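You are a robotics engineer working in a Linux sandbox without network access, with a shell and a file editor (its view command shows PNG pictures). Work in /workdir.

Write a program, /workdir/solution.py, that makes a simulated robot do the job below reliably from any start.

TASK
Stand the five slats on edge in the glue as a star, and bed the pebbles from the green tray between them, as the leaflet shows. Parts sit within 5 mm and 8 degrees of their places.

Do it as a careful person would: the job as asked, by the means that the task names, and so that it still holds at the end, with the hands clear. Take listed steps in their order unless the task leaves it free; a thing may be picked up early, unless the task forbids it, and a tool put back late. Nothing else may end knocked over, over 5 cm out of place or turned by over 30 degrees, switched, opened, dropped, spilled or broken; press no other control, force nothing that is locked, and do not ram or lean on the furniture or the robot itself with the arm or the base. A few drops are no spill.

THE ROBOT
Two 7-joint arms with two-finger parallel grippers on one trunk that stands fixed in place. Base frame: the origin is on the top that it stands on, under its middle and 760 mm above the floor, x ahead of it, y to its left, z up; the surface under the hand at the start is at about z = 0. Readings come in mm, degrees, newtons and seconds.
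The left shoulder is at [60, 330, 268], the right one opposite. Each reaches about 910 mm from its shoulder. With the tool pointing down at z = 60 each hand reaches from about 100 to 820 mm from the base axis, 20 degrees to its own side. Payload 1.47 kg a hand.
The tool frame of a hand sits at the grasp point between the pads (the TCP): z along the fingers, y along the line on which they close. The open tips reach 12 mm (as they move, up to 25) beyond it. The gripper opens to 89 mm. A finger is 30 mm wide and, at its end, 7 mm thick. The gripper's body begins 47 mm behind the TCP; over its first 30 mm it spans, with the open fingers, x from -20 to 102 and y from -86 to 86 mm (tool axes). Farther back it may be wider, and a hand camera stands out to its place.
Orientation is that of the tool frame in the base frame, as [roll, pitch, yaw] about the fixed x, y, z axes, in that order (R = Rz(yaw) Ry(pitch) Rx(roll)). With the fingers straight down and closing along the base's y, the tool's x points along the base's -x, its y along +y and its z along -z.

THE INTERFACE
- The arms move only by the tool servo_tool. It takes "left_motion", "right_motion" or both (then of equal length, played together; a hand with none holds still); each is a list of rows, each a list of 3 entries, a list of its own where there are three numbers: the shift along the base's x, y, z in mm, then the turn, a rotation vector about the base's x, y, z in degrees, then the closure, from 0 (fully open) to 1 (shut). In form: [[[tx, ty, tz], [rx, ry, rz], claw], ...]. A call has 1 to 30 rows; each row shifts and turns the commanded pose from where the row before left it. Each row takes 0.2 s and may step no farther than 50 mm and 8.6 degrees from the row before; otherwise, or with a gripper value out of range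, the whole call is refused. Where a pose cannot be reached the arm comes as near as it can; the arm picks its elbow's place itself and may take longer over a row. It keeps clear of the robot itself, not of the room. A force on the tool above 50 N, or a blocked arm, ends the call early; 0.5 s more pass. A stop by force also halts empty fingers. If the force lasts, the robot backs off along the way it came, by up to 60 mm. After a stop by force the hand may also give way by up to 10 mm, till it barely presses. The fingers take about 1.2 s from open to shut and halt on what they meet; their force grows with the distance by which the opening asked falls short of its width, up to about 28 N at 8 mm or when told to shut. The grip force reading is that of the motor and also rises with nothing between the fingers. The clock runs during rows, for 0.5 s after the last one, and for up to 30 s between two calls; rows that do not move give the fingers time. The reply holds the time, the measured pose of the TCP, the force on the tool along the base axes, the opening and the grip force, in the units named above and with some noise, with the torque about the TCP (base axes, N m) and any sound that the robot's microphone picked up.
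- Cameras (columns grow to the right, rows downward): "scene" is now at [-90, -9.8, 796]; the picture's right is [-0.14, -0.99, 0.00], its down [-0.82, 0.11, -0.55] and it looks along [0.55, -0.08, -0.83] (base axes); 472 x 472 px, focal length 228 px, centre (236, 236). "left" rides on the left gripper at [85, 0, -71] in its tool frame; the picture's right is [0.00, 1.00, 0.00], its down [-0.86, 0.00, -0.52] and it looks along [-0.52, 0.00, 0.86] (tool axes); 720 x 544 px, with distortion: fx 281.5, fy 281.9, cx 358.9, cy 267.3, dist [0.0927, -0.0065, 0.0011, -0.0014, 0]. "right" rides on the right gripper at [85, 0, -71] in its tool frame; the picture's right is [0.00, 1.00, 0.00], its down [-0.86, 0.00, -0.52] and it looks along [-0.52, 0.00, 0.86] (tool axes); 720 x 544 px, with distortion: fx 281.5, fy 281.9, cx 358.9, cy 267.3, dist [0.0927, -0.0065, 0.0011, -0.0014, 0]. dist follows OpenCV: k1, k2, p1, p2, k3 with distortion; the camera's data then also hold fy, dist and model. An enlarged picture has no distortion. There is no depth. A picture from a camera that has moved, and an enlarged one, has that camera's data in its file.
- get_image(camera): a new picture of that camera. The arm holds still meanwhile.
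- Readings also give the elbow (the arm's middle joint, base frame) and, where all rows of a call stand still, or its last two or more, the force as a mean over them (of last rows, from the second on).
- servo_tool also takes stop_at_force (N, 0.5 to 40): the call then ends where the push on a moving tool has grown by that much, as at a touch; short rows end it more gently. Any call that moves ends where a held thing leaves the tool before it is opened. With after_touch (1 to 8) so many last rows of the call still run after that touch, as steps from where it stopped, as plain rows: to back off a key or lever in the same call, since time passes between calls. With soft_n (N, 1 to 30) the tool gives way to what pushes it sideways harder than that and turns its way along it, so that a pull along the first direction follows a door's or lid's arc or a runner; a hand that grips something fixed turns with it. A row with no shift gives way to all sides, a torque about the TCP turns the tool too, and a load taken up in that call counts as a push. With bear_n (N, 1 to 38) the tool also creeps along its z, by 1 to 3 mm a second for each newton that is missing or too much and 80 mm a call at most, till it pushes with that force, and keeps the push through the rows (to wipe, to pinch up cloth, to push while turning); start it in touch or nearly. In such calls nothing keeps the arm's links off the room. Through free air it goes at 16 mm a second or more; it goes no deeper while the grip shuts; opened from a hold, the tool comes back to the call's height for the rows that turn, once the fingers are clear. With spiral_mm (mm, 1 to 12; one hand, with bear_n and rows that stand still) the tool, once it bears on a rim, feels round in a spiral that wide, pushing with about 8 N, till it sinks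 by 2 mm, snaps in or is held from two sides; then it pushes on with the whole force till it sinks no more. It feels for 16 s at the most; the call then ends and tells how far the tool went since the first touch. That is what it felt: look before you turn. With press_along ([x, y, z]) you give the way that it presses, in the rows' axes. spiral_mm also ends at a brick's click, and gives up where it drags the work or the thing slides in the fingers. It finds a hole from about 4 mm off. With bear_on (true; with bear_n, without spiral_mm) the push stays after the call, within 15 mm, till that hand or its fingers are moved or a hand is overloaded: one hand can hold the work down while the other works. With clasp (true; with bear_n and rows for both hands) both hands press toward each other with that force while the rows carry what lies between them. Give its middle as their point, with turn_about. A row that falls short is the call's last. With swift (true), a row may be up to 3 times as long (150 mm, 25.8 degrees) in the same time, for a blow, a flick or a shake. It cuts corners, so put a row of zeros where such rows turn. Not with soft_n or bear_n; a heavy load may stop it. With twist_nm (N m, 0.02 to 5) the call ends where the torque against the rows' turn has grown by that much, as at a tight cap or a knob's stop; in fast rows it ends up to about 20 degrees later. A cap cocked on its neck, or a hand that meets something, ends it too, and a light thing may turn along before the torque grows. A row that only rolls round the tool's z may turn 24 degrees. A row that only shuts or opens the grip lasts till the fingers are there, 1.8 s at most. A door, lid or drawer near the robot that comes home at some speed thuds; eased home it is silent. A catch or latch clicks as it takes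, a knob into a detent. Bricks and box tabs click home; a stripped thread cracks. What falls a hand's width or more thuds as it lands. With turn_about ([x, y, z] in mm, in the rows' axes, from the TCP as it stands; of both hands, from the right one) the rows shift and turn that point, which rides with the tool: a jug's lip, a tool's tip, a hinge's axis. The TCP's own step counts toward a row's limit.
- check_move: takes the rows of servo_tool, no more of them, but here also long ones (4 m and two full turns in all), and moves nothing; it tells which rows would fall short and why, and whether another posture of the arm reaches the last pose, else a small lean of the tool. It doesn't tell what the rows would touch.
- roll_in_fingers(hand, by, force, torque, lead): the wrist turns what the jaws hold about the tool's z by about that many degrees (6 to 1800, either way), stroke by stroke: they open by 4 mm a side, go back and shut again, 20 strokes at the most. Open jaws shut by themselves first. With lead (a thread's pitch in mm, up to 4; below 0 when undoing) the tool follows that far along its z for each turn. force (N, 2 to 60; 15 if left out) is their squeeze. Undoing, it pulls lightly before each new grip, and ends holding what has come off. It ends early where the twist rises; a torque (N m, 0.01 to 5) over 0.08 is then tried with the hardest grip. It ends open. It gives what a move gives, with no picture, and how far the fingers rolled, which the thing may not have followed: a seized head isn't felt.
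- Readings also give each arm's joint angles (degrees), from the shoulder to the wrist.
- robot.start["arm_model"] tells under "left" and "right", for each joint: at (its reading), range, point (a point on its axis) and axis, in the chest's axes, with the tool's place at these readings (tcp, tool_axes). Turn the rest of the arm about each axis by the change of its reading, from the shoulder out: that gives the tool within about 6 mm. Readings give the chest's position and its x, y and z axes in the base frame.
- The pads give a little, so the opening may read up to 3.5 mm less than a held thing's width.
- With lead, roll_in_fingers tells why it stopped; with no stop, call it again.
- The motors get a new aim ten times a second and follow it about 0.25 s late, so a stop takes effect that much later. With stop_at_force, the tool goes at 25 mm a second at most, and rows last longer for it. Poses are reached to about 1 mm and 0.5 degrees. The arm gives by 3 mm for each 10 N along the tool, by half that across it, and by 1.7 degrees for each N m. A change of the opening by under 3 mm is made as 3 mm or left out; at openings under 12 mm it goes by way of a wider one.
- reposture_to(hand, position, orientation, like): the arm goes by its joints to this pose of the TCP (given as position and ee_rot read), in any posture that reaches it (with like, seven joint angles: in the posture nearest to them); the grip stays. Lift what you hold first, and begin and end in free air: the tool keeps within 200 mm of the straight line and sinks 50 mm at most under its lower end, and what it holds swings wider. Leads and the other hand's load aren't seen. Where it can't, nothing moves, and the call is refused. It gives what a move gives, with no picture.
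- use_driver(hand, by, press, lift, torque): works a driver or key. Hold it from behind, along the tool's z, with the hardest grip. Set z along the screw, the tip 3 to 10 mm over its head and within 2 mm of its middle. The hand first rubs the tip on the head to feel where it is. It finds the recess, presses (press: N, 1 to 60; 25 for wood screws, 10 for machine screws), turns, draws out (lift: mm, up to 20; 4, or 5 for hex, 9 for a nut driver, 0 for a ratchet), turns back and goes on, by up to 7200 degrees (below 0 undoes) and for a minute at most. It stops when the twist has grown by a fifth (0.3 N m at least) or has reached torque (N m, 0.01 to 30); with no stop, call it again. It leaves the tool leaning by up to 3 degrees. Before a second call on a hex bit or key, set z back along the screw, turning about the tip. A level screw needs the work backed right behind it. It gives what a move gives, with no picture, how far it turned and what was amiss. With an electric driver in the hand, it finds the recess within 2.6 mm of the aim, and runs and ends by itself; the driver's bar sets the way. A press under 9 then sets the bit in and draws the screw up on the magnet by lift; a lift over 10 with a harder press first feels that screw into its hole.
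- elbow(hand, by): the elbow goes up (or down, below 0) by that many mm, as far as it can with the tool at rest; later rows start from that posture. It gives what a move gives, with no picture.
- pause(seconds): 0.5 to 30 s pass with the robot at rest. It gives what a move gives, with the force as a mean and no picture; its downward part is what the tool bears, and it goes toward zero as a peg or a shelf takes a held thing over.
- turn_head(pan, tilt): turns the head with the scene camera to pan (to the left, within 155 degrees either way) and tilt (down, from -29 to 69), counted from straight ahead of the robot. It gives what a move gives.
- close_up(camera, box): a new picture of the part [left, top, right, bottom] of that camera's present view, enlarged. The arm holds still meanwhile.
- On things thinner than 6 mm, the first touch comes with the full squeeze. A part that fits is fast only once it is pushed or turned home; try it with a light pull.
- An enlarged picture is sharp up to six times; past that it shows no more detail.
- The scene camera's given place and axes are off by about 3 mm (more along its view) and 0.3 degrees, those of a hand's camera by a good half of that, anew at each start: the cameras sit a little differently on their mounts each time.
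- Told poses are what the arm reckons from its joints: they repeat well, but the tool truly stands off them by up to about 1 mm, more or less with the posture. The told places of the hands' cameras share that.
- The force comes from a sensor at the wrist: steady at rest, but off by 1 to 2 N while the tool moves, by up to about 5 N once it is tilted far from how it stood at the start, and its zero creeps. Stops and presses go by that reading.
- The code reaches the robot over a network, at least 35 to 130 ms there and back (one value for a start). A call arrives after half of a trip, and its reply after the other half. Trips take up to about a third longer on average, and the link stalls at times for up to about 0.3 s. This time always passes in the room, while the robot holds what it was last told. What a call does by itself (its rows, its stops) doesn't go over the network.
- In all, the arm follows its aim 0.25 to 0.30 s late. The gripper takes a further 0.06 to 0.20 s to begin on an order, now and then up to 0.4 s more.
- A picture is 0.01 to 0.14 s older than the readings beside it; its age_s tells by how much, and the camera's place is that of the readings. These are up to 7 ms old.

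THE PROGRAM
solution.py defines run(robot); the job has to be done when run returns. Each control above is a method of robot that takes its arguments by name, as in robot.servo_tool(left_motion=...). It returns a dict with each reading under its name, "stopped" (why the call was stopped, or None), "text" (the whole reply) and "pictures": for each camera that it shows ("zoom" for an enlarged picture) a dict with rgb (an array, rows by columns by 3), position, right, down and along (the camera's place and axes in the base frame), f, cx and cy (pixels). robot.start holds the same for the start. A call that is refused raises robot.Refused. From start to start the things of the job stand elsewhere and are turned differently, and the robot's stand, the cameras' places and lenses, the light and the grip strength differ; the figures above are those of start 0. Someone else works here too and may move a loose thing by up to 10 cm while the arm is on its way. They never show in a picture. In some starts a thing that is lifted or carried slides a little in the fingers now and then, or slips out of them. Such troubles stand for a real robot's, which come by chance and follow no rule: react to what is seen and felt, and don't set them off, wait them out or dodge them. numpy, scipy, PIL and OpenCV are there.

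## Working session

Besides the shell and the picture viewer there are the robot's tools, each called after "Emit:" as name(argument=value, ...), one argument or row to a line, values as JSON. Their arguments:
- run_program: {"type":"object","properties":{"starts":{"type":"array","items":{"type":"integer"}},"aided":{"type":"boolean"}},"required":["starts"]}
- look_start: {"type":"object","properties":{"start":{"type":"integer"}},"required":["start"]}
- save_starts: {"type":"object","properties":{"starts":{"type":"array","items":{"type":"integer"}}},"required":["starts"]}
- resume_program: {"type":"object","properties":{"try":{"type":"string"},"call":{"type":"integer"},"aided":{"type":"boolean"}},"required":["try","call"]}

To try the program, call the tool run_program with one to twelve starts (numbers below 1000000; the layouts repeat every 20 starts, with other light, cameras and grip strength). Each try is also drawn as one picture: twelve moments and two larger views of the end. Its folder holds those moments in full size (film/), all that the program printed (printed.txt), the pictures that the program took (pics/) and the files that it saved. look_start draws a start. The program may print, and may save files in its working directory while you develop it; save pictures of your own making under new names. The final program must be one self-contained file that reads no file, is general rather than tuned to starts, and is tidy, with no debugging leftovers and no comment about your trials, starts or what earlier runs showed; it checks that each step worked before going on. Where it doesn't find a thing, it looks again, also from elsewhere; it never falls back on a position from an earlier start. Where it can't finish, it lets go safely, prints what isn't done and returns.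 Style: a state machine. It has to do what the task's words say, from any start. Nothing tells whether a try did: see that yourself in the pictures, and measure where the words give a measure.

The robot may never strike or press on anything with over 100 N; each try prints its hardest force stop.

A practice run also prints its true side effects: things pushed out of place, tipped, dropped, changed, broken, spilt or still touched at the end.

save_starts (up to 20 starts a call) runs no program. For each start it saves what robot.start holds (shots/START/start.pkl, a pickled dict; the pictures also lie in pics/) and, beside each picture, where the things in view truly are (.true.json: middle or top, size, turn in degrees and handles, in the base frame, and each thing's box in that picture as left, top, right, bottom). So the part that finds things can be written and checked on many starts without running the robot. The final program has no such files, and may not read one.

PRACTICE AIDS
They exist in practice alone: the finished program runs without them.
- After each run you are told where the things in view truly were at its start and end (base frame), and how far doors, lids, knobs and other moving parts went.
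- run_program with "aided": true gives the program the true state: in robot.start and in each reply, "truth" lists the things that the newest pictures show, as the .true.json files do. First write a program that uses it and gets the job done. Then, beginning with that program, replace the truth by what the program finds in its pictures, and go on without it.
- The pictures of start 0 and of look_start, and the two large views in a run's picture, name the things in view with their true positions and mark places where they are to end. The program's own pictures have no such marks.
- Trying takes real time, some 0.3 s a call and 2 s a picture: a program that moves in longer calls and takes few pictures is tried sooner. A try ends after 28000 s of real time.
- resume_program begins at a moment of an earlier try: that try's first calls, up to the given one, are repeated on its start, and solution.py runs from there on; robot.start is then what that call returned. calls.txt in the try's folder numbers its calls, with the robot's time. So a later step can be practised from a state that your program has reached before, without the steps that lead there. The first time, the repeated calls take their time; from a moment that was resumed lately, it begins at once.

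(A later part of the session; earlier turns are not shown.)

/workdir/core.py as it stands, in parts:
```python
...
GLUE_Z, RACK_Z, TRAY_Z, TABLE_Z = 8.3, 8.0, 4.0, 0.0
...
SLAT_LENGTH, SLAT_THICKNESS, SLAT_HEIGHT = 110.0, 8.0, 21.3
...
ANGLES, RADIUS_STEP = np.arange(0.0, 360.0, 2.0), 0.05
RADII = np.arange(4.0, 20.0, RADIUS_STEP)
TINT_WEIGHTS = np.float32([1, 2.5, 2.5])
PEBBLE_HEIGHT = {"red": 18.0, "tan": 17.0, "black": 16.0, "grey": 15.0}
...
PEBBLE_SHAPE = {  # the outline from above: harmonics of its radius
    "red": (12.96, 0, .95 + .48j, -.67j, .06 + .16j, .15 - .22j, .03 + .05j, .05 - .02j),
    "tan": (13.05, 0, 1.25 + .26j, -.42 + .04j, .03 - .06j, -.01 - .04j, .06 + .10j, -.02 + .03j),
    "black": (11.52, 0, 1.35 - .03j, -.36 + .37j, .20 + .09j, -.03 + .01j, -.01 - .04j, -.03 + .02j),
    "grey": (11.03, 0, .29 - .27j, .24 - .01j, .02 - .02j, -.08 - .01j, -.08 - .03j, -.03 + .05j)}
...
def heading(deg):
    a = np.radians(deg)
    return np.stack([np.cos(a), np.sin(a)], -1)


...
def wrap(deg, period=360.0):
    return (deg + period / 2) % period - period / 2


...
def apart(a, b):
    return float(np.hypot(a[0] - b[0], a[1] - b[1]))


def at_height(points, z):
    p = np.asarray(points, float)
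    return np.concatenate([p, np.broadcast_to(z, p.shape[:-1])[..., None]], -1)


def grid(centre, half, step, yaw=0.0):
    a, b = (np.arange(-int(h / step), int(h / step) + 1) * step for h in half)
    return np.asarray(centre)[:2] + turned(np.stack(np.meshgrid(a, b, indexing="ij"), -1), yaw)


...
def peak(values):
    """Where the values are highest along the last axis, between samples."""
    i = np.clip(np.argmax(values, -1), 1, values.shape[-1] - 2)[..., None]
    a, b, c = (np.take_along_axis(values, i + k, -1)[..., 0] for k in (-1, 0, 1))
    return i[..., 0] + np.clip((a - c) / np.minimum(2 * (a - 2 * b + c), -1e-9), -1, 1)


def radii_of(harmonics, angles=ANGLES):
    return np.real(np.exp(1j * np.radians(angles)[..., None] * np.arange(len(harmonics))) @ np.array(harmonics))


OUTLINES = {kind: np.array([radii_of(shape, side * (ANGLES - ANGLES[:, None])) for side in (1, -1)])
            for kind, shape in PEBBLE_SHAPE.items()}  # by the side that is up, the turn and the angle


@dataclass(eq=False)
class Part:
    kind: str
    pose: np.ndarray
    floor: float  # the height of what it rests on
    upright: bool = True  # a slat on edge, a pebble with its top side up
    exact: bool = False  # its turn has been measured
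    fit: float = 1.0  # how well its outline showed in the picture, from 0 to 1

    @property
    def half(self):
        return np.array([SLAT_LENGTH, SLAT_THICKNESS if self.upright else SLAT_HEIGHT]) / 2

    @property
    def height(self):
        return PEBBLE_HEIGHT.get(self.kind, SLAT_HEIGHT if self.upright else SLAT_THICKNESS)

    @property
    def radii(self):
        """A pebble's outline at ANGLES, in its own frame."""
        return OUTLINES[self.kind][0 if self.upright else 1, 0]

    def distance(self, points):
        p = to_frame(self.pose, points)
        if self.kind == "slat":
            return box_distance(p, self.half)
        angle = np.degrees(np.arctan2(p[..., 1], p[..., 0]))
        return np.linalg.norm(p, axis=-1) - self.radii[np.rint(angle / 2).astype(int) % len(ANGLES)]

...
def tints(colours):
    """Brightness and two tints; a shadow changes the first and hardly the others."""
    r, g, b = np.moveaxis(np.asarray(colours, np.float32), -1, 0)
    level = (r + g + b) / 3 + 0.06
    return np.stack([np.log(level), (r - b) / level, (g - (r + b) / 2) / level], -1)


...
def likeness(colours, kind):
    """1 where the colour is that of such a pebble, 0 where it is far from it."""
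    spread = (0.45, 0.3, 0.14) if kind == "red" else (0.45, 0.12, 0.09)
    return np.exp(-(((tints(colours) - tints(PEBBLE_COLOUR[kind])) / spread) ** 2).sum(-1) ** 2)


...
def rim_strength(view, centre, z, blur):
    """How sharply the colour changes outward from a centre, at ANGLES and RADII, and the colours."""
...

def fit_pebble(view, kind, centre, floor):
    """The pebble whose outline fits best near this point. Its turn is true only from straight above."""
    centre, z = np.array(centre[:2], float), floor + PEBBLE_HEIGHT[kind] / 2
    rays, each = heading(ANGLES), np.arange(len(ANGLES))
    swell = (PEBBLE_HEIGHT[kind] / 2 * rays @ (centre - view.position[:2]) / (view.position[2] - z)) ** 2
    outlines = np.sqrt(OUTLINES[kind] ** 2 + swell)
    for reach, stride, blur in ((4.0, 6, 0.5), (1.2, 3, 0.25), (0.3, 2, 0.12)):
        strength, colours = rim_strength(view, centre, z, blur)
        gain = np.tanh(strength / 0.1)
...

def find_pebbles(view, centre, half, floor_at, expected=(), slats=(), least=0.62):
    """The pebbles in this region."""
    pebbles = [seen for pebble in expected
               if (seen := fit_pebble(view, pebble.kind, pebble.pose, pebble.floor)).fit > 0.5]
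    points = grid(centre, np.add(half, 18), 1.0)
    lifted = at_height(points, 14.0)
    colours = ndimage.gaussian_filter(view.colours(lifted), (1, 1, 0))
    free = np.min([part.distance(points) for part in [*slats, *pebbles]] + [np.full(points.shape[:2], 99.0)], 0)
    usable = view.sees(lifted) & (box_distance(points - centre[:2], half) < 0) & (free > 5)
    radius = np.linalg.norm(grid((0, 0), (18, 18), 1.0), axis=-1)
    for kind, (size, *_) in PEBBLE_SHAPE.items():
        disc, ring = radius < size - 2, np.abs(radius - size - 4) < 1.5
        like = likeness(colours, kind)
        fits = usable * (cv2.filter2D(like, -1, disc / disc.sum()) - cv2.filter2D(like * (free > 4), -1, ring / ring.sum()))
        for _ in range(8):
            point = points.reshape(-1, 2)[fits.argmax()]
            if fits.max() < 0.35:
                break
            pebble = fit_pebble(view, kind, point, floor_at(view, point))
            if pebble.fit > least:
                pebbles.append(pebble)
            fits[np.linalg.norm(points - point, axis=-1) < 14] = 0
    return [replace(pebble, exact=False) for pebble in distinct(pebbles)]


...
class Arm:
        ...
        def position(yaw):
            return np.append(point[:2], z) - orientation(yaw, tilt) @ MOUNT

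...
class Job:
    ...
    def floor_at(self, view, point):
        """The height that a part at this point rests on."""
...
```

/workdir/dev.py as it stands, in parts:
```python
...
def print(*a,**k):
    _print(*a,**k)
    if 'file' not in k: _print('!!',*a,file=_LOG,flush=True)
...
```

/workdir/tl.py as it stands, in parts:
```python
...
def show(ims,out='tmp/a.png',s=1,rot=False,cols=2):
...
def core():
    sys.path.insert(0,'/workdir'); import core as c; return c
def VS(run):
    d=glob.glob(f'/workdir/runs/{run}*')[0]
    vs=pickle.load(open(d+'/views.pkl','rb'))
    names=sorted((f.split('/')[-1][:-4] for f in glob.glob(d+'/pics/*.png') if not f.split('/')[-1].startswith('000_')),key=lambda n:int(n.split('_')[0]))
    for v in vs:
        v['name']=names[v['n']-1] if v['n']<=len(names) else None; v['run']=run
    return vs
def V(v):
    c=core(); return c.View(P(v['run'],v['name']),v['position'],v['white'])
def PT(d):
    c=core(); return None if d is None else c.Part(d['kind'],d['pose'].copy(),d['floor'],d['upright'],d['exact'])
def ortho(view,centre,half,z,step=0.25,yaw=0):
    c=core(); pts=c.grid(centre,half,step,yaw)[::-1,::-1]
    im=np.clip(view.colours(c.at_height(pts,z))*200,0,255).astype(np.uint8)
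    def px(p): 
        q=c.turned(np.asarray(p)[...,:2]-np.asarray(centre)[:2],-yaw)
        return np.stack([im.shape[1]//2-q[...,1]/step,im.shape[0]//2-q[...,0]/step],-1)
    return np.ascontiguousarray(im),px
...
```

View /workdir/tmp/a.png

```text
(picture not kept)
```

```bash
cd /workdir; python - <<'E'
from tl import *
c=core()
vs=VS('018_start8')
v=[v for v in vs if v['position'][2]>400 and v['state']=='find'][0]
im,px=ortho(V(v),(400,-300),(230,330),5,0.6); show([im],out='tmp/b.png')
E
```

```text
(no output)
```

View /workdir/tmp/b.png

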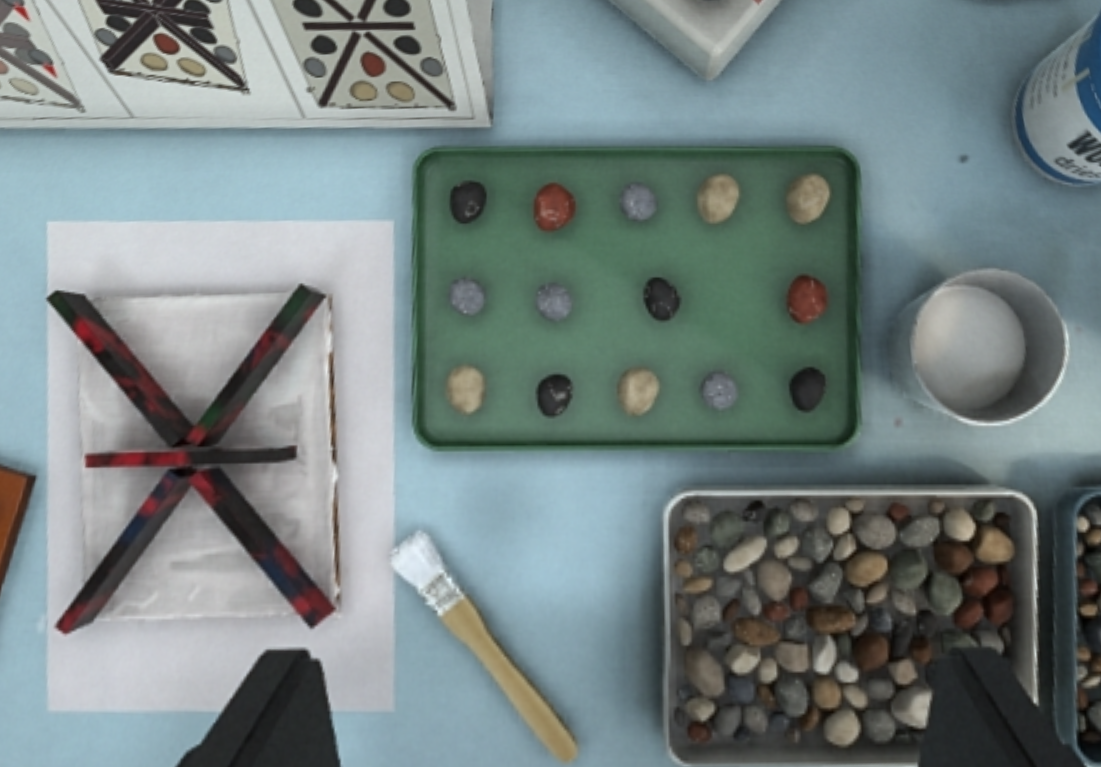

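```bash
cd /workdir; grep -n "black part has left" -A34 runs/018_start8/log.txt | grep -v "carry (\|recover (" | cut -c1-200 | sed 's/truth d/t/'; echo; grep -n "black part came to rest" -B9 runs/018_start10/log.txt | grep "plan\|sink to 4\|regis\|rest" | cut -c1-200
```

```text
203:!! CARRY: the black part has left the fingers
205-376 t688 p89 review (2.3) board [358.28, -94.5, 1.77] white [202.0, 190.0, 184.0] n 11
206-      pebble black ([507.6, -252.6, -23.1], True, (0.93, 0.88, 0.021, 0.1, 0.93, [0.92, 0.69])) [t [-0.6, 0.6] z 12.0 dyaw 0 tilt 0]
207-383 t700 p92 find (2.5) black [507.6, -252.6, -23.1] 4.0 True of 6 [t [-0.6, 0.6] z 12.0 dyaw 0 tilt 0]
208-383 t700 p92 plan (2.8) black grasp [-0.4, -10.0, 270.0] w 26.2 4.5 4.0 cost 6.6 to ASIDE shift [466.2, -412.4, -23.1] room 21.0
209-      pebble black ([508.0, -252.1, -32.7], True, (0.8, 0.79, 0.092, 0.13, 1.0, [0.7, 0.57])) [t [-1.0, 0.1] z 12.0 dyaw 10 tilt 0]
210-      sink to 47.8 False z 47.5 off [0.0, -0.5, 0.3] F [0.5, -0.2, -0.2] op 34.5
211-      sink to 33.8 False z 34.8 off [-0.5, 0.5, -0.2] F [0.3, -0.1, 0.1] op 34.8
212-391 t716 p93 pick (0.2) [503.4, -261.0, 76.0, 246.7, 0.1, -0.1] op 25.5 j [25.0, 10.0, -16.0, 132.0, 5.0, 38.0, -61.0] el [159.0, -300.0, 547.0] [507.6, -252.6, -23.1]
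214-      sink to 36.8 False z 36.2 off [0.3, 0.0, -0.1] F [0.3, 0.1, -0.2] op 25.5
215-      sink to 30.8 True z 34.8 off [0.4, 0.2, 0.4] F [0.4, -0.1, 0.5] op 25.5
216-398 t731 p93 set_down (0.0) [461.8, -421.2, 76.1, 247.2, 0.1, -0.1] op 29.1 j [15.0, 5.0, -28.0, 140.0, 4.0, 36.0, -83.0] el [135.0, -335.0, 556.0] 
217-400 t735 p94 review (1.9) board [358.63, -94.77, 1.63] white [202.0, 190.0, 184.0] n 11
218-      pebble black ([449.7, -366.8, -159.6], True, (0.94, 0.9, 0.025, 0.1, 0.89, [0.93, 0.66])) [t [0.3, -0.2] z 12.0 dyaw -0 tilt 0]
219-405 t744 p96 find (1.2) black [449.7, -366.8, -159.6] 4.0 True of 6 [t [0.3, -0.2] z 12.0 dyaw -0 tilt 0]
220-405 t744 p96 plan (2.4) black grasp [15.9, 1.7, 5.0] w 20.9 4.5 4.0 cost 3.4 to [20.3, -42.6, -75.5] shift [1.9, -1.2] room 0.9
221-      pebble black ([449.4, -366.9, -160.2], True, (0.86, 0.79, 0.083, 0.09, 0.98, [0.78, 0.58])) [t [0.6, -0.1] z 12.0 dyaw 0 tilt 0]
222-      sink to 47.8 False z 47.8 off [-0.0, -0.1, -0.1] F [0.4, 0.1, 0.0] op 29.1
223-      sink to 33.8 False z 33.3 off [0.2, -0.2, -0.0] F [0.3, 0.0, 0.1] op 29.1
224-413 t759 p97 pick (0.1) [434.5, -373.8, 76.4, 205.4, -0.2, 0.1] op 20.1 j [27.0, -2.0, -34.0, 147.0, -2.0, 34.0, -30.0] el [104.0, -340.0, 562.0] [449.7, -366.8, -159.6]
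225-      register [-0.55, -0.33, -0.13]
227-      sink to 41.1 False z 41.1 off [0.3, 0.2, 0.1] F [0.1, -0.1, 0.0] op 20.1
228-      sink to 35.1 True z 37.8 off [-0.0, -0.2, 0.1] F [0.0, 0.1, 0.1] op 20.1
229-421 t774 p98 set_down (0.0) [387.5, -153.4, 76.0, 291.1, 0.2, -0.1] op 24.0 j [44.0, -3.0, -16.0, 148.0, -1.0, 34.0, -82.0] el [97.0, -314.0, 563.0] 
230-      pebble black ([381.4, -138.8, -73.9], True, (0.97, 0.97, 0.027, 0.1, 1.0, [0.95, 0.68])) [t [0.6, 0.8] z 16.0 dyaw -0 tilt 0]
231-428 t786 p101 review (3.7) board [358.44, -94.71, 1.66] white [202.0, 190.0, 184.0] n 12
232-       black [20.3, -42.6, -75.5] err [1.4, -1.9, -0.1] 2.4 up True ex True [t [0.5, 0.6] z 16.0 dyaw -0 tilt 0]
233-      pebble black ([466.4, -412.5, -22.2], True, (0.94, 0.91, 0.022, 0.08, 0.99, [0.93, 0.65])) [t [-0.4, 0.5] z 12.0 dyaw -1 tilt 0]
234-432 t793 p103 find (1.0) black [466.4, -412.5, -22.2] 4.0 True of 5 [t [-0.4, 0.5] z 12.0 dyaw -1 tilt 0]
235-432 t793 p103 plan (2.8) black grasp [-16.8, -2.8, 190.0] w 19.8 4.5 4.0 cost 5.4 to [-20.3, 42.6, -75.5] shift [0.0, 1.1] room 0.5
236-      pebble black ([466.6, -412.6, -21.6], True, (0.84, 0.72, 0.088, 0.04, 0.99, [0.77, 0.61])) [t [-0.6, 0.6] z 12.0 dyaw -1 tilt 0]
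237-      sink to 47.8 False z 47.5 off [0.2, 0.2, 0.2] F [0.0, 0.0, 0.1] op 27.3

325-609 t1109 p155 plan (0.9) black grasp [-14.4, 4.3, 345.0] w 21.3 4.5 4.0 cost 8.7 to [20.3, 42.6, -104.5] shift [0.1, 3.1] room -0.4
327-      sink to 47.8 False z 47.5 off [0.3, -0.1, -0.0] F [-0.2, 0.5, -0.6] op 29.1
330-      register [-0.33, -0.57, 0.23]
332-      sink to 41.1 True z 53.9 off [0.0, 0.3, 0.2] F [-0.3, 0.3, -0.7] op 20.4
334:!! SET_DOWN: the black part came to rest 16 mm above the glue
343-636 t1164 p160 plan (1.7) black grasp [-14.4, 4.3, 345.0] w 21.3 4.5 4.0 cost 10.5 to [20.3, 42.6, -104.5] shift [0.1, 3.1] room -0.3
345-      sink to 47.8 False z 48.2 off [0.4, 0.5, -0.2] F [-0.2, 0.2, -0.7] op 29.1
348-      register [0.02, -0.46, 0.24]
350-      sink to 41.1 True z 54.0 off [-1.0, -0.1, 0.1] F [-0.2, 0.4, -0.6] op 20.4
352:!! SET_DOWN: the black part came to rest 16 mm above the glue
```

```bash
cd /workdir; grep -n "met something" -B5 runs/018_start8/log.txt | grep "plan\|sink\|find\|!!" | cut -c1-200 | sed 's/truth d/t/'; echo; grep "black" runs/018_start10/log.txt | grep "plan\|err\|!!" | cut -c1-150; grep "slat.*err" runs/018_start10/log.txt | tail -5 | cut -c1-120
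```

```text
276-505 t933 p120 find (2.0) black [542.0, -190.7, -56.3] 0.0 True of 2 [t [-0.0, 0.7] z 9.0 dyaw 171 tilt 128]
277-505 t933 p120 plan (0.1) black grasp [0.0, 0.0, 40.0] w 27.1 4.5 4.0 cost 0.3 to ASIDE shift [434.2, -412.4, -101.3] room 41.4
279-      sink to 43.8 True z 44.8 off [-0.8, -0.6, 0.3] F [-0.5, 0.0, -0.1] op 34.8
281:!! PICK: a finger met something beside the black part
285-521 t966 p125 find (2.1) black [541.7, -190.8, -57.6] 0.0 True of 2 [t [0.3, 0.8] z 9.0 dyaw 173 tilt 128]
286-521 t966 p125 plan (0.1) black grasp [0.0, 0.0, 80.0] w 27.1 4.5 4.0 cost 0.4 to ASIDE shift [434.2, -412.4, -57.6] room 39.9
288-      sink to 43.8 True z 47.2 off [-0.4, -0.2, 0.2] F [0.1, 0.1, -0.4] op 35.1
290:!! PICK: a finger met something beside the black part

394 t703 p104 plan (1.8) black grasp [16.0, -0.9, 355.0] w 20.9 4.5 4.0 cost 3.0 to [-20.3, -42.6, -104.5] shift [-1.0, -0.5] room 0.6
!! CARRY: the black part has left the fingers
410 t734 p108 plan (2.2) black grasp [-0.3, -0.0, 275.0] w 26.2 4.5 4.0 cost 6.3 to ASIDE shift [435.7, -361.8, -18.4] room 43.3
432 t776 p112 plan (2.3) black grasp [3.9, 0.8, 10.0] w 21.0 4.5 4.0 cost 6.8 to ASIDE shift [467.7, -337.8, -67.9] room 2.3
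455 t823 p116 plan (3.7) black grasp [-16.8, -2.8, 190.0] w 19.8 4.5 4.0 cost 4.7 to [-20.3, 42.6, -75.5] shift [0.6, 0.9] room 1.0
!! PICK: a finger met something beside the black part
468 t847 p120 plan (3.5) black grasp [16.1, 5.5, 200.0] w 21.1 4.5 4.0 cost 5.2 to [20.3, -42.6, -75.5] shift [-1.6, -2.6] room 1.0
       black [20.3, -42.6, -75.5] err [-2.5, -2.0, 0.1] 3.2 up True ex True [truth d [-1.1, -0.2] z 16.0 dyaw -0 tilt 0]
493 t891 p126 plan (3.2) black grasp [-0.3, 0.0, 265.0] w 26.2 4.5 4.0 cost 4.6 to ASIDE shift [451.7, -309.8, -67.9] room 17.0
514 t931 p130 plan (1.9) black grasp [16.0, -0.9, 355.0] w 20.9 4.5 4.0 cost 2.9 to [-20.3, -42.6, -104.5] shift [-1.0, -0.5] room 0.7
!! PICK: a finger met something beside the black part
527 t958 p134 plan (3.4) black grasp [-14.0, -0.9, 185.0] w 20.9 4.5 4.0 cost 4.8 to [-20.3, 42.6, -75.5] shift [-1.0, 1.9] room 0.3
!! PICK: a finger met something beside the black part
540 t983 p138 plan (3.3) black grasp [17.0, -1.0, 355.0] w 20.8 4.5 4.0 cost 5.4 to [-20.3, -42.6, -104.5] shift [-1.1, 0.0] room 0.9
       black [-20.3, -42.6, -104.5] err [-0.3, 0.4, 0.5] 0.5 up True ex True [truth d [-0.6, -0.6] z 16.0 dyaw -1 tilt 0]
565 t1030 p144 plan (1.5) black grasp [-14.9, -1.8, 185.0] w 20.9 4.5 4.0 cost 4.5 to [-20.3, 42.6, -75.5] shift [0.0, 1.1] room 0.3
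       black [-20.3, 42.6, -75.5] err [0.8, 2.3, -0.4] 2.5 up False ex True [truth d [-0.9, -1.3] z 16.0 dyaw 2 tilt 177]
592 t1078 p151 plan (0.4) black grasp [-0.4, 0.0, 270.0] w 26.2 4.5 4.0 cost 0.1 to ASIDE shift [447.7, -313.8, -14.1] room 22.6
!! CARRY: the black part has left the fingers
609 t1109 p155 plan (0.9) black grasp [-14.4, 4.3, 345.0] w 21.3 4.5 4.0 cost 8.7 to [20.3, 42.6, -104.5] shift [0.1, 3.1] room -0.4
!! SET_DOWN: the black part came to rest 16 mm above the glue
636 t1164 p160 plan (1.7) black grasp [-14.4, 4.3, 345.0] w 21.3 4.5 4.0 cost 10.5 to [20.3, 42.6, -104.5] shift [0.1, 3.1] room -0.3
!! SET_DOWN: the black part came to rest 16 mm above the glue
662 t1216 p165 plan (1.4) black grasp [-15.0, 0.4, 180.0] w 20.8 4.5 4.0 cost 7.7 to [20.3, 42.6, -104.5] shift [3.1, -0.1] room 0.1
       black [20.3, 42.6, -104.5] err [3.1, -1.9, -5.6] 3.7 up True ex True [truth d [-0.8, -1.0] z 16.0 dyaw -1 tilt 0]
       black [-20.3, 42.6, -75.5] err [0.7, 2.4, 0.1] 2.5 up False ex False [truth d [-1.5, -1.1] z 16.0 dyaw 2 tilt 177]
       black [20.3, 42.6, -104.5] err [3.0, -1.9, -5.6] 3.6 up True ex True [truth d [-0.1, -0.1] z 16.0 dyaw -1 tilt 0]
       black [-20.3, 42.6, -75.5] err [0.7, 2.3, 0.2] 2.4 up False ex True [truth d [-1.1, 0.0] z 16.0 dyaw 2 tilt 177]
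       black [20.3, -42.6, -75.5] err [-2.4, -1.9, -0.1] 3.1 up True ex True [truth d [-0.4, 0.1] z 16.0 dyaw -0 tilt 0]
       black [-20.3, -42.6, -104.5] err [-0.2, 0.5, 0.5] 0.5 up True ex True [truth d [0.0, 0.0] z 16.0 dyaw -1 tilt 0]
       slat [0.0, 0.0, 90.0] err [1.5, -2.1, 0.1] 2.6 up True ex True [truth d [-0.7, 0.3] z 19.0 dyaw 0 tilt 0]
       slat [50.1, 37.6, 38.0] err [2.2, 1.4, 0.2] 2.6 up True ex True [truth d [-0.1, -0.4] z 19.0 dyaw -0 tilt 0]
       slat [-50.1, 37.6, -38.0] err [-1.6, 0.9, 0.3] 1.9 up True ex True [truth d [-0.2, -0.6] z 19.0 dyaw -0 tilt 0]
       slat [50.1, -37.6, -38.0] err [2.0, 0.0, 0.1] 2.0 up True ex True [truth d [-0.4, -0.9] z 19.0 dyaw 0 tilt 0]
       slat [-50.1, -37.6, 38.0] err [-2.1, -2.1, -0.3] 3.0 up True ex True [truth d [-0.2, -0.4] z 19.0 dyaw -1 tilt 0]
```

```bash
cd /workdir; python - <<'E'
s=open('core.py').read()
def rep(a,b,n=1):
    global s
    assert s.count(a)==n,(a,s.count(a)); s=s.replace(a,b)
rep('''            for kind, shape in PEBBLE_SHAPE.items()}  # by the side that is up, the turn and the angle
''','''            for kind, shape in PEBBLE_SHAPE.items()}  # by the side that is up, the turn and the angle
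OVALS = np.array([radii_of(((long + short) / 2, 0, (long - short) / 2), ANGLES - ANGLES[:, None])
                  for long in (11.0, 12.5, 14.0) for short in (8.0, 9.5, 11.0)])
''')
rep('''    fit: float = 1.0  # how well its outline showed in the picture, from 0 to 1
''','''    fit: float = 1.0  # how well its outline showed in the picture, from 0 to 1
    traced: np.ndarray = None  # the radii of a pebble that does not lie flat; its yaw is along its length
''')
rep('''        return PEBBLE_HEIGHT.get(self.kind, SLAT_HEIGHT if self.upright else SLAT_THICKNESS)
''','''        if self.kind == "slat":
            return SLAT_HEIGHT if self.upright else SLAT_THICKNESS
        return PEBBLE_HEIGHT[self.kind] * (1.0 if self.traced is None else 1.45)
''')
rep('''        return OUTLINES[self.kind][0 if self.upright else 1, 0]
''','''        return OUTLINES[self.kind][0 if self.upright else 1, 0] if self.traced is None else self.traced
''')
a=s.index('def fit_pebble('); b=s.index('def find_pebbles(')
s=s[:a]+'''def match_outline(view, outlines, centre, z):
    """Which of the outlines fits best near this point: its index, that of its turn, and its centre."""
    centre, each = np.array(centre[:2], float), np.arange(0, len(ANGLES), 3)
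    for reach, stride, blur in ((4.0, 6, 0.5), (1.2, 3, 0.25), (0.3, 2, 0.12)):
        gain = np.tanh(rim_strength(view, centre, z, blur)[0] / 0.1)
        shifts = grid((0, 0), (reach, reach), reach / 6).reshape(-1, 2)
        radii = outlines[:, ::stride, None, each] + shifts @ heading(ANGLES[each]).T
        fits = gain[each, np.rint((radii - RADII[0]) / RADIUS_STEP).astype(int).clip(0, len(RADII) - 1)].mean(-1)
        index, turn, shift = np.unravel_index(fits.argmax(), fits.shape)
        centre = centre + shifts[shift]
    return index, turn * stride, centre


def follow_rim(strength, outline, reach, basis, spread):
    """Bends an outline to the rim near it. Gives the basis' terms, the misses left and the rim's sharpness."""
    found = RADII[0] + RADIUS_STEP * peak(np.where(np.abs(RADII - outline[:, None]) < reach, strength, 0))
    gain = np.tanh(strength[np.arange(len(ANGLES)), np.rint((found - RADII[0]) / RADIUS_STEP).astype(int)] / 0.1)
    weights = gain
    for _ in range(6):
        terms = np.linalg.lstsq(basis * weights[:, None], (found - outline) * weights, rcond=None)[0]
        misses = found - outline - basis @ terms
        weights = gain / np.hypot(1, misses / spread)
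    return terms, np.abs(misses), gain


def has_colour(colours, outline, kind):
    return likeness(np.median(colours[:, RADII < outline.min() - 1].reshape(-1, 3), 0), kind) > 0.02


def fit_pebble(view, kind, centre, floor):
    """The flat-lying pebble that fits best near this point. Its turn is true only from straight above."""
    z, rays = floor + PEBBLE_HEIGHT[kind] / 2, heading(ANGLES)
    swell = PEBBLE_HEIGHT[kind] / 2 * rays @ (centre[:2] - view.position[:2]) / (view.position[2] - z)
    outlines = np.hypot(OUTLINES[kind], swell)
    side, turn, centre = match_outline(view, outlines, centre, z)
    strength, colours = rim_strength(view, centre, z, 0.1)
    outline = outlines[side, turn]
    slope = (np.roll(outline, 1) - np.roll(outline, -1)) / (2 * ANGLES[1])
    terms, misses, gain = follow_rim(strength, outline, 0.35, np.column_stack([rays, slope, np.ones(len(rays))]), 0.06)
    pose = np.append(centre + terms[:2], wrap(ANGLES[turn] + terms[2]))
    fit = np.percentile(gain, 20) * has_colour(colours, outline, kind)
    return Part(kind, pose, floor, side == 0, np.median(misses) < 0.055, fit)


def trace_pebble(view, kind, centre, floor):
    """A pebble that lies on its side or leans, by the smooth outline that shows round this point."""
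    z = floor + 11.0
    index, turn, centre = match_outline(view, OVALS, centre, z)
    strength, colours = rim_strength(view, centre, z, 0.1)
    outline = OVALS[index, turn]
    basis = np.column_stack([np.ones(len(ANGLES))] + [heading(k * ANGLES) for k in range(1, 5)])
    for reach in (1.2, 0.7, 0.35):
        terms, _, gain = follow_rim(strength, outline, reach, basis, 0.15)
        outline = np.clip(outline + basis @ terms, 6.0, 17.0)
    turn = (outline + np.roll(outline, len(ANGLES) // 2)).argmax()
    fit = np.percentile(gain, 25) * has_colour(colours, outline, kind)
    return Part(kind, np.append(centre, ANGLES[turn]), floor, fit=fit, traced=np.roll(outline, -turn))


def lies_alone(view, pebble):
    """Whether the ground round a pebble is plain, unlike that in a heap of others."""
    ground = tints(view.colours(at_height(pebble.pose[:2] + 21 * heading(ANGLES), pebble.floor))) * TINT_WEIGHTS
    return np.percentile(np.linalg.norm(ground - np.median(ground, 0), axis=-1), 55) < 0.15


'''+s[b:]
rep('''            pebble = fit_pebble(view, kind, point, floor_at(view, point))
            if pebble.fit > least:
''','''            pebble = fit_pebble(view, kind, point, floor_at(view, point))
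            if pebble.fit <= least:
                pebble = trace_pebble(view, kind, point, pebble.floor)
            if pebble.fit > least and (pebble.floor in (GLUE_Z, TRAY_Z) or lies_alone(view, pebble)):
''')
open('core.py','w').write(s)
E
cat > t13.py <<'E'
import sys,time
from tl import *
c=core()
# evaluate traced candidates in stored find/review views
_tp=c.trace_pebble; LOG=[]
def tp(view,kind,centre,floor):
    r=_tp(view,kind,centre,floor); LOG.append(r); return r
c.trace_pebble=tp
for run in sys.argv[1:]:
    seen=set(); low=[]
    for v in VS(run):
        x=v['ctx']
        if v['side']!='right' or v['state'] not in('find','review') or not 280<v['position'][2]<400 or x['tray'] is None: continue
        view=V(v); LOG.clear()
        class J: board=x['board']; tray=x['tray']
        fa=lambda view,p: c.Job.floor_at(J,view,p)
        slats=[PT(p) for p in x['on_board'] if p['kind']=='slat']
        half=(105,105) if v['state']=='review' else (95,135) if c.apart(v['position'],x['tray'])<10 else (115,125)
        exp=[PT(p) for p in x['on_board'] if p['kind']!='slat'] if v['state']=='review' else []
        c.find_pebbles(view,v['position'][:2],half,fa,exp,slats)
        for r in LOG:
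            key=(r.kind,*np.round(r.pose[:2]/8))
            if r.fit<0.4: low.append(r.fit); continue
            if key in seen: continue
            seen.add(key)
            T=[t for t in v['truth'] if 'pebble' in t['name'] and 'tray' not in t['name']]
            t=min(T,key=lambda t:c.apart(t['centre'],r.pose)) if T else None
            al=c.lies_alone(view,r)
            if r.floor in(4.0,8.3) or al: print(run[4:],v['call'],v['state'],r.kind,np.round(r.pose,0),r.floor,'fit %.2f'%r.fit,'r %.1f %.1f'%(r.radii.min(),r.radii.max()),'alone',al,t and (round(c.apart(t['centre'],r.pose)),t['tilt']))
            else: low.append(-1)
    print(run,'low',len(low),'heap',low.count(-1))
E
time python t13.py 018_start3 018_start6 018_start8 018_start10
```

```text
Still running in the background as job /tmp/bash_jobs.1000/47e1d5cfec6f (pid 4745).
```

```bash
cat /tmp/bash_jobs.1000/47e1d5cfec6f/stdout | cut -c1-130 | head -70; tail -4 /tmp/bash_jobs.1000/47e1d5cfec6f/stderr
```

```text
start3 372 find tan [ 461. -239.  132.] 4.0 fit 0.98 r 9.4 14.8 alone True (0, 89)
start3 425 find black [331. -55.  68.] 8.3 fit 0.46 r 7.6 14.0 alone False (18, 0)
start3 427 find black [377. -48. 134.] 8.3 fit 0.73 r 8.8 15.9 alone False (23, 0)
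start3 427 find black [371. -23. 108.] 8.3 fit 0.43 r 7.4 11.9 alone False (37, 0)
start3 429 find black [341. -48.  38.] 8.3 fit 0.48 r 7.7 16.9 alone False (27, 0)
start3 429 find grey [334. -35.  98.] 8.3 fit 0.55 r 10.7 14.8 alone False (24, 0)
start3 442 find black [378. -43. 124.] 8.3 fit 0.81 r 7.5 13.2 alone False (22, 0)
start3 444 find black [338. -48.  70.] 8.3 fit 0.51 r 10.8 17.0 alone False (24, 0)
start3 446 find black [388. -64. 126.] 8.3 fit 0.43 r 9.8 17.0 alone False (23, 0)
start3 448 find black [378. -22.  34.] 8.3 fit 0.40 r 7.9 14.4 alone False (32, 0)
start3 528 review grey [367. -21. 122.] 8.3 fit 0.40 r 9.9 16.3 alone False (24, 0)
start3 553 review black [363. -21. 106.] 8.3 fit 0.42 r 8.9 14.2 alone False (27, 0)
start3 584 find black [388. -77. 148.] 8.3 fit 0.53 r 7.8 12.9 alone False (12, 0)
start3 586 find black [384. -15.  46.] 8.3 fit 0.40 r 8.1 15.2 alone False (18, 0)
start3 586 find black [362.  -7. 102.] 8.3 fit 0.59 r 6.5 16.0 alone False (18, 0)
start3 586 find grey [347. -66.  12.] 8.3 fit 0.57 r 10.4 15.3 alone False (24, 0)
start3 604 find black [370. -70.  62.] 8.3 fit 0.49 r 6.6 15.6 alone False (20, 0)
018_start3 low 131 heap 14
start6 169 review black [371.  74.  82.] 8.3 fit 0.50 r 9.2 17.0 alone False (37, 0)
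start6 304 find black [411.  23. 158.] 8.3 fit 0.42 r 9.4 17.0 alone False (101, 0)
start6 322 find black [376.  67.  38.] 8.3 fit 0.66 r 8.0 15.5 alone False (62, 0)
start6 328 find black [375.  79.  54.] 8.3 fit 0.60 r 7.7 13.0 alone False (65, 0)
start6 428 review black [370.  76.  82.] 8.3 fit 0.49 r 8.7 17.0 alone False (60, 0)
start6 460 find black [363.  71.  30.] 8.3 fit 0.46 r 9.0 16.1 alone False (51, 0)
start6 535 review black [344.  76. 110.] 8.3 fit 0.43 r 8.9 13.3 alone False (25, 0)
start6 622 review black [344.  75. 110.] 8.3 fit 0.51 r 8.1 13.4 alone False (26, 0)
start6 673 review black [372.  75.  82.] 8.3 fit 0.46 r 10.1 15.0 alone False (25, 0)
start6 698 review black [406. 100.  62.] 8.3 fit 0.42 r 7.7 13.5 alone False (28, 0)
018_start6 low 159 heap 28
start8 539 find black [ 364. -107.   86.] 8.3 fit 0.65 r 7.9 17.0 alone False (36, 0)
start8 539 find black [ 328. -109.   64.] 8.3 fit 0.66 r 7.2 13.4 alone False (17, 0)
start8 542 find black [378. -98. 160.] 8.3 fit 0.81 r 6.8 11.5 alone False (21, 0)
start8 544 find black [376. -89. 126.] 8.3 fit 0.53 r 8.3 15.0 alone False (23, 0)
start8 544 find black [338. -99.  36.] 8.3 fit 0.66 r 7.5 13.0 alone False (22, 0)
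start8 544 find black [ 319. -116.   38.] 8.3 fit 0.61 r 6.8 14.9 alone False (19, 0)
start8 544 find black [379. -70.  38.] 8.3 fit 0.50 r 7.8 16.4 alone False (31, 0)
start8 544 find grey [ 364. -113.  126.] 8.3 fit 0.57 r 7.3 12.8 alone False (31, 0)
start8 568 find grey [ 328. -128.   54.] 8.3 fit 0.45 r 7.9 17.0 alone False (16, 0)
start8 568 find grey [337. -89.  14.] 8.3 fit 0.64 r 7.1 14.2 alone False (22, 0)
start8 644 review grey [320. -52.  92.] 8.3 fit 0.42 r 7.4 12.9 alone False (18, 0)
start8 699 review grey [293. -33. 130.] 8.3 fit 0.46 r 8.3 13.0 alone False (21, 0)
018_start8 low 125 heap 11
start10 225 find red [ 422. -316.   32.] 4.0 fit 1.00 r 8.5 14.1 alone True (0, 90)
start10 227 find black [378. -34.  90.] 8.3 fit 0.77 r 10.9 15.3 alone False (26, 0)
start10 231 find black [383. -47.   8.] 8.3 fit 0.65 r 10.9 14.0 alone False (18, 0)
start10 231 find black [419. -82. 146.] 8.3 fit 0.41 r 7.7 14.8 alone False (42, 0)
start10 233 find black [371. -27.  34.] 8.3 fit 0.53 r 7.4 16.0 alone False (35, 0)
start10 244 review black [373. -26.  80.] 8.3 fit 0.42 r 7.9 17.0 alone False (34, 0)
start10 253 find black [410. -78. 148.] 8.3 fit 0.40 r 9.7 17.0 alone False (35, 0)
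start10 318 find red [ 424. -315.   26.] 4.0 fit 1.00 r 8.4 14.2 alone True (0, 90)
start10 583 review grey [346. -25.  60.] 8.3 fit 0.57 r 10.2 14.0 alone False (25, 177)
start10 705 review black [403.  -3.  48.] 8.3 fit 0.53 r 9.5 15.3 alone False (19, 0)
start10 705 review grey [401.  -2.  16.] 8.3 fit 0.45 r 6.2 15.4 alone False (18, 0)
start10 730 review black [346. -26.  84.] 8.3 fit 0.51 r 9.7 13.7 alone False (26, 177)
start10 780 review grey [320.  -1.  96.] 8.3 fit 0.41 r 7.0 12.5 alone False (16, 177)
start10 800 review grey [293.  17. 144.] 8.3 fit 0.43 r 7.9 11.7 alone False (17, 0)
018_start10 low 113 heap 15

real	16m35.777s
user	9m31.215s
sys	7m3.006s
```

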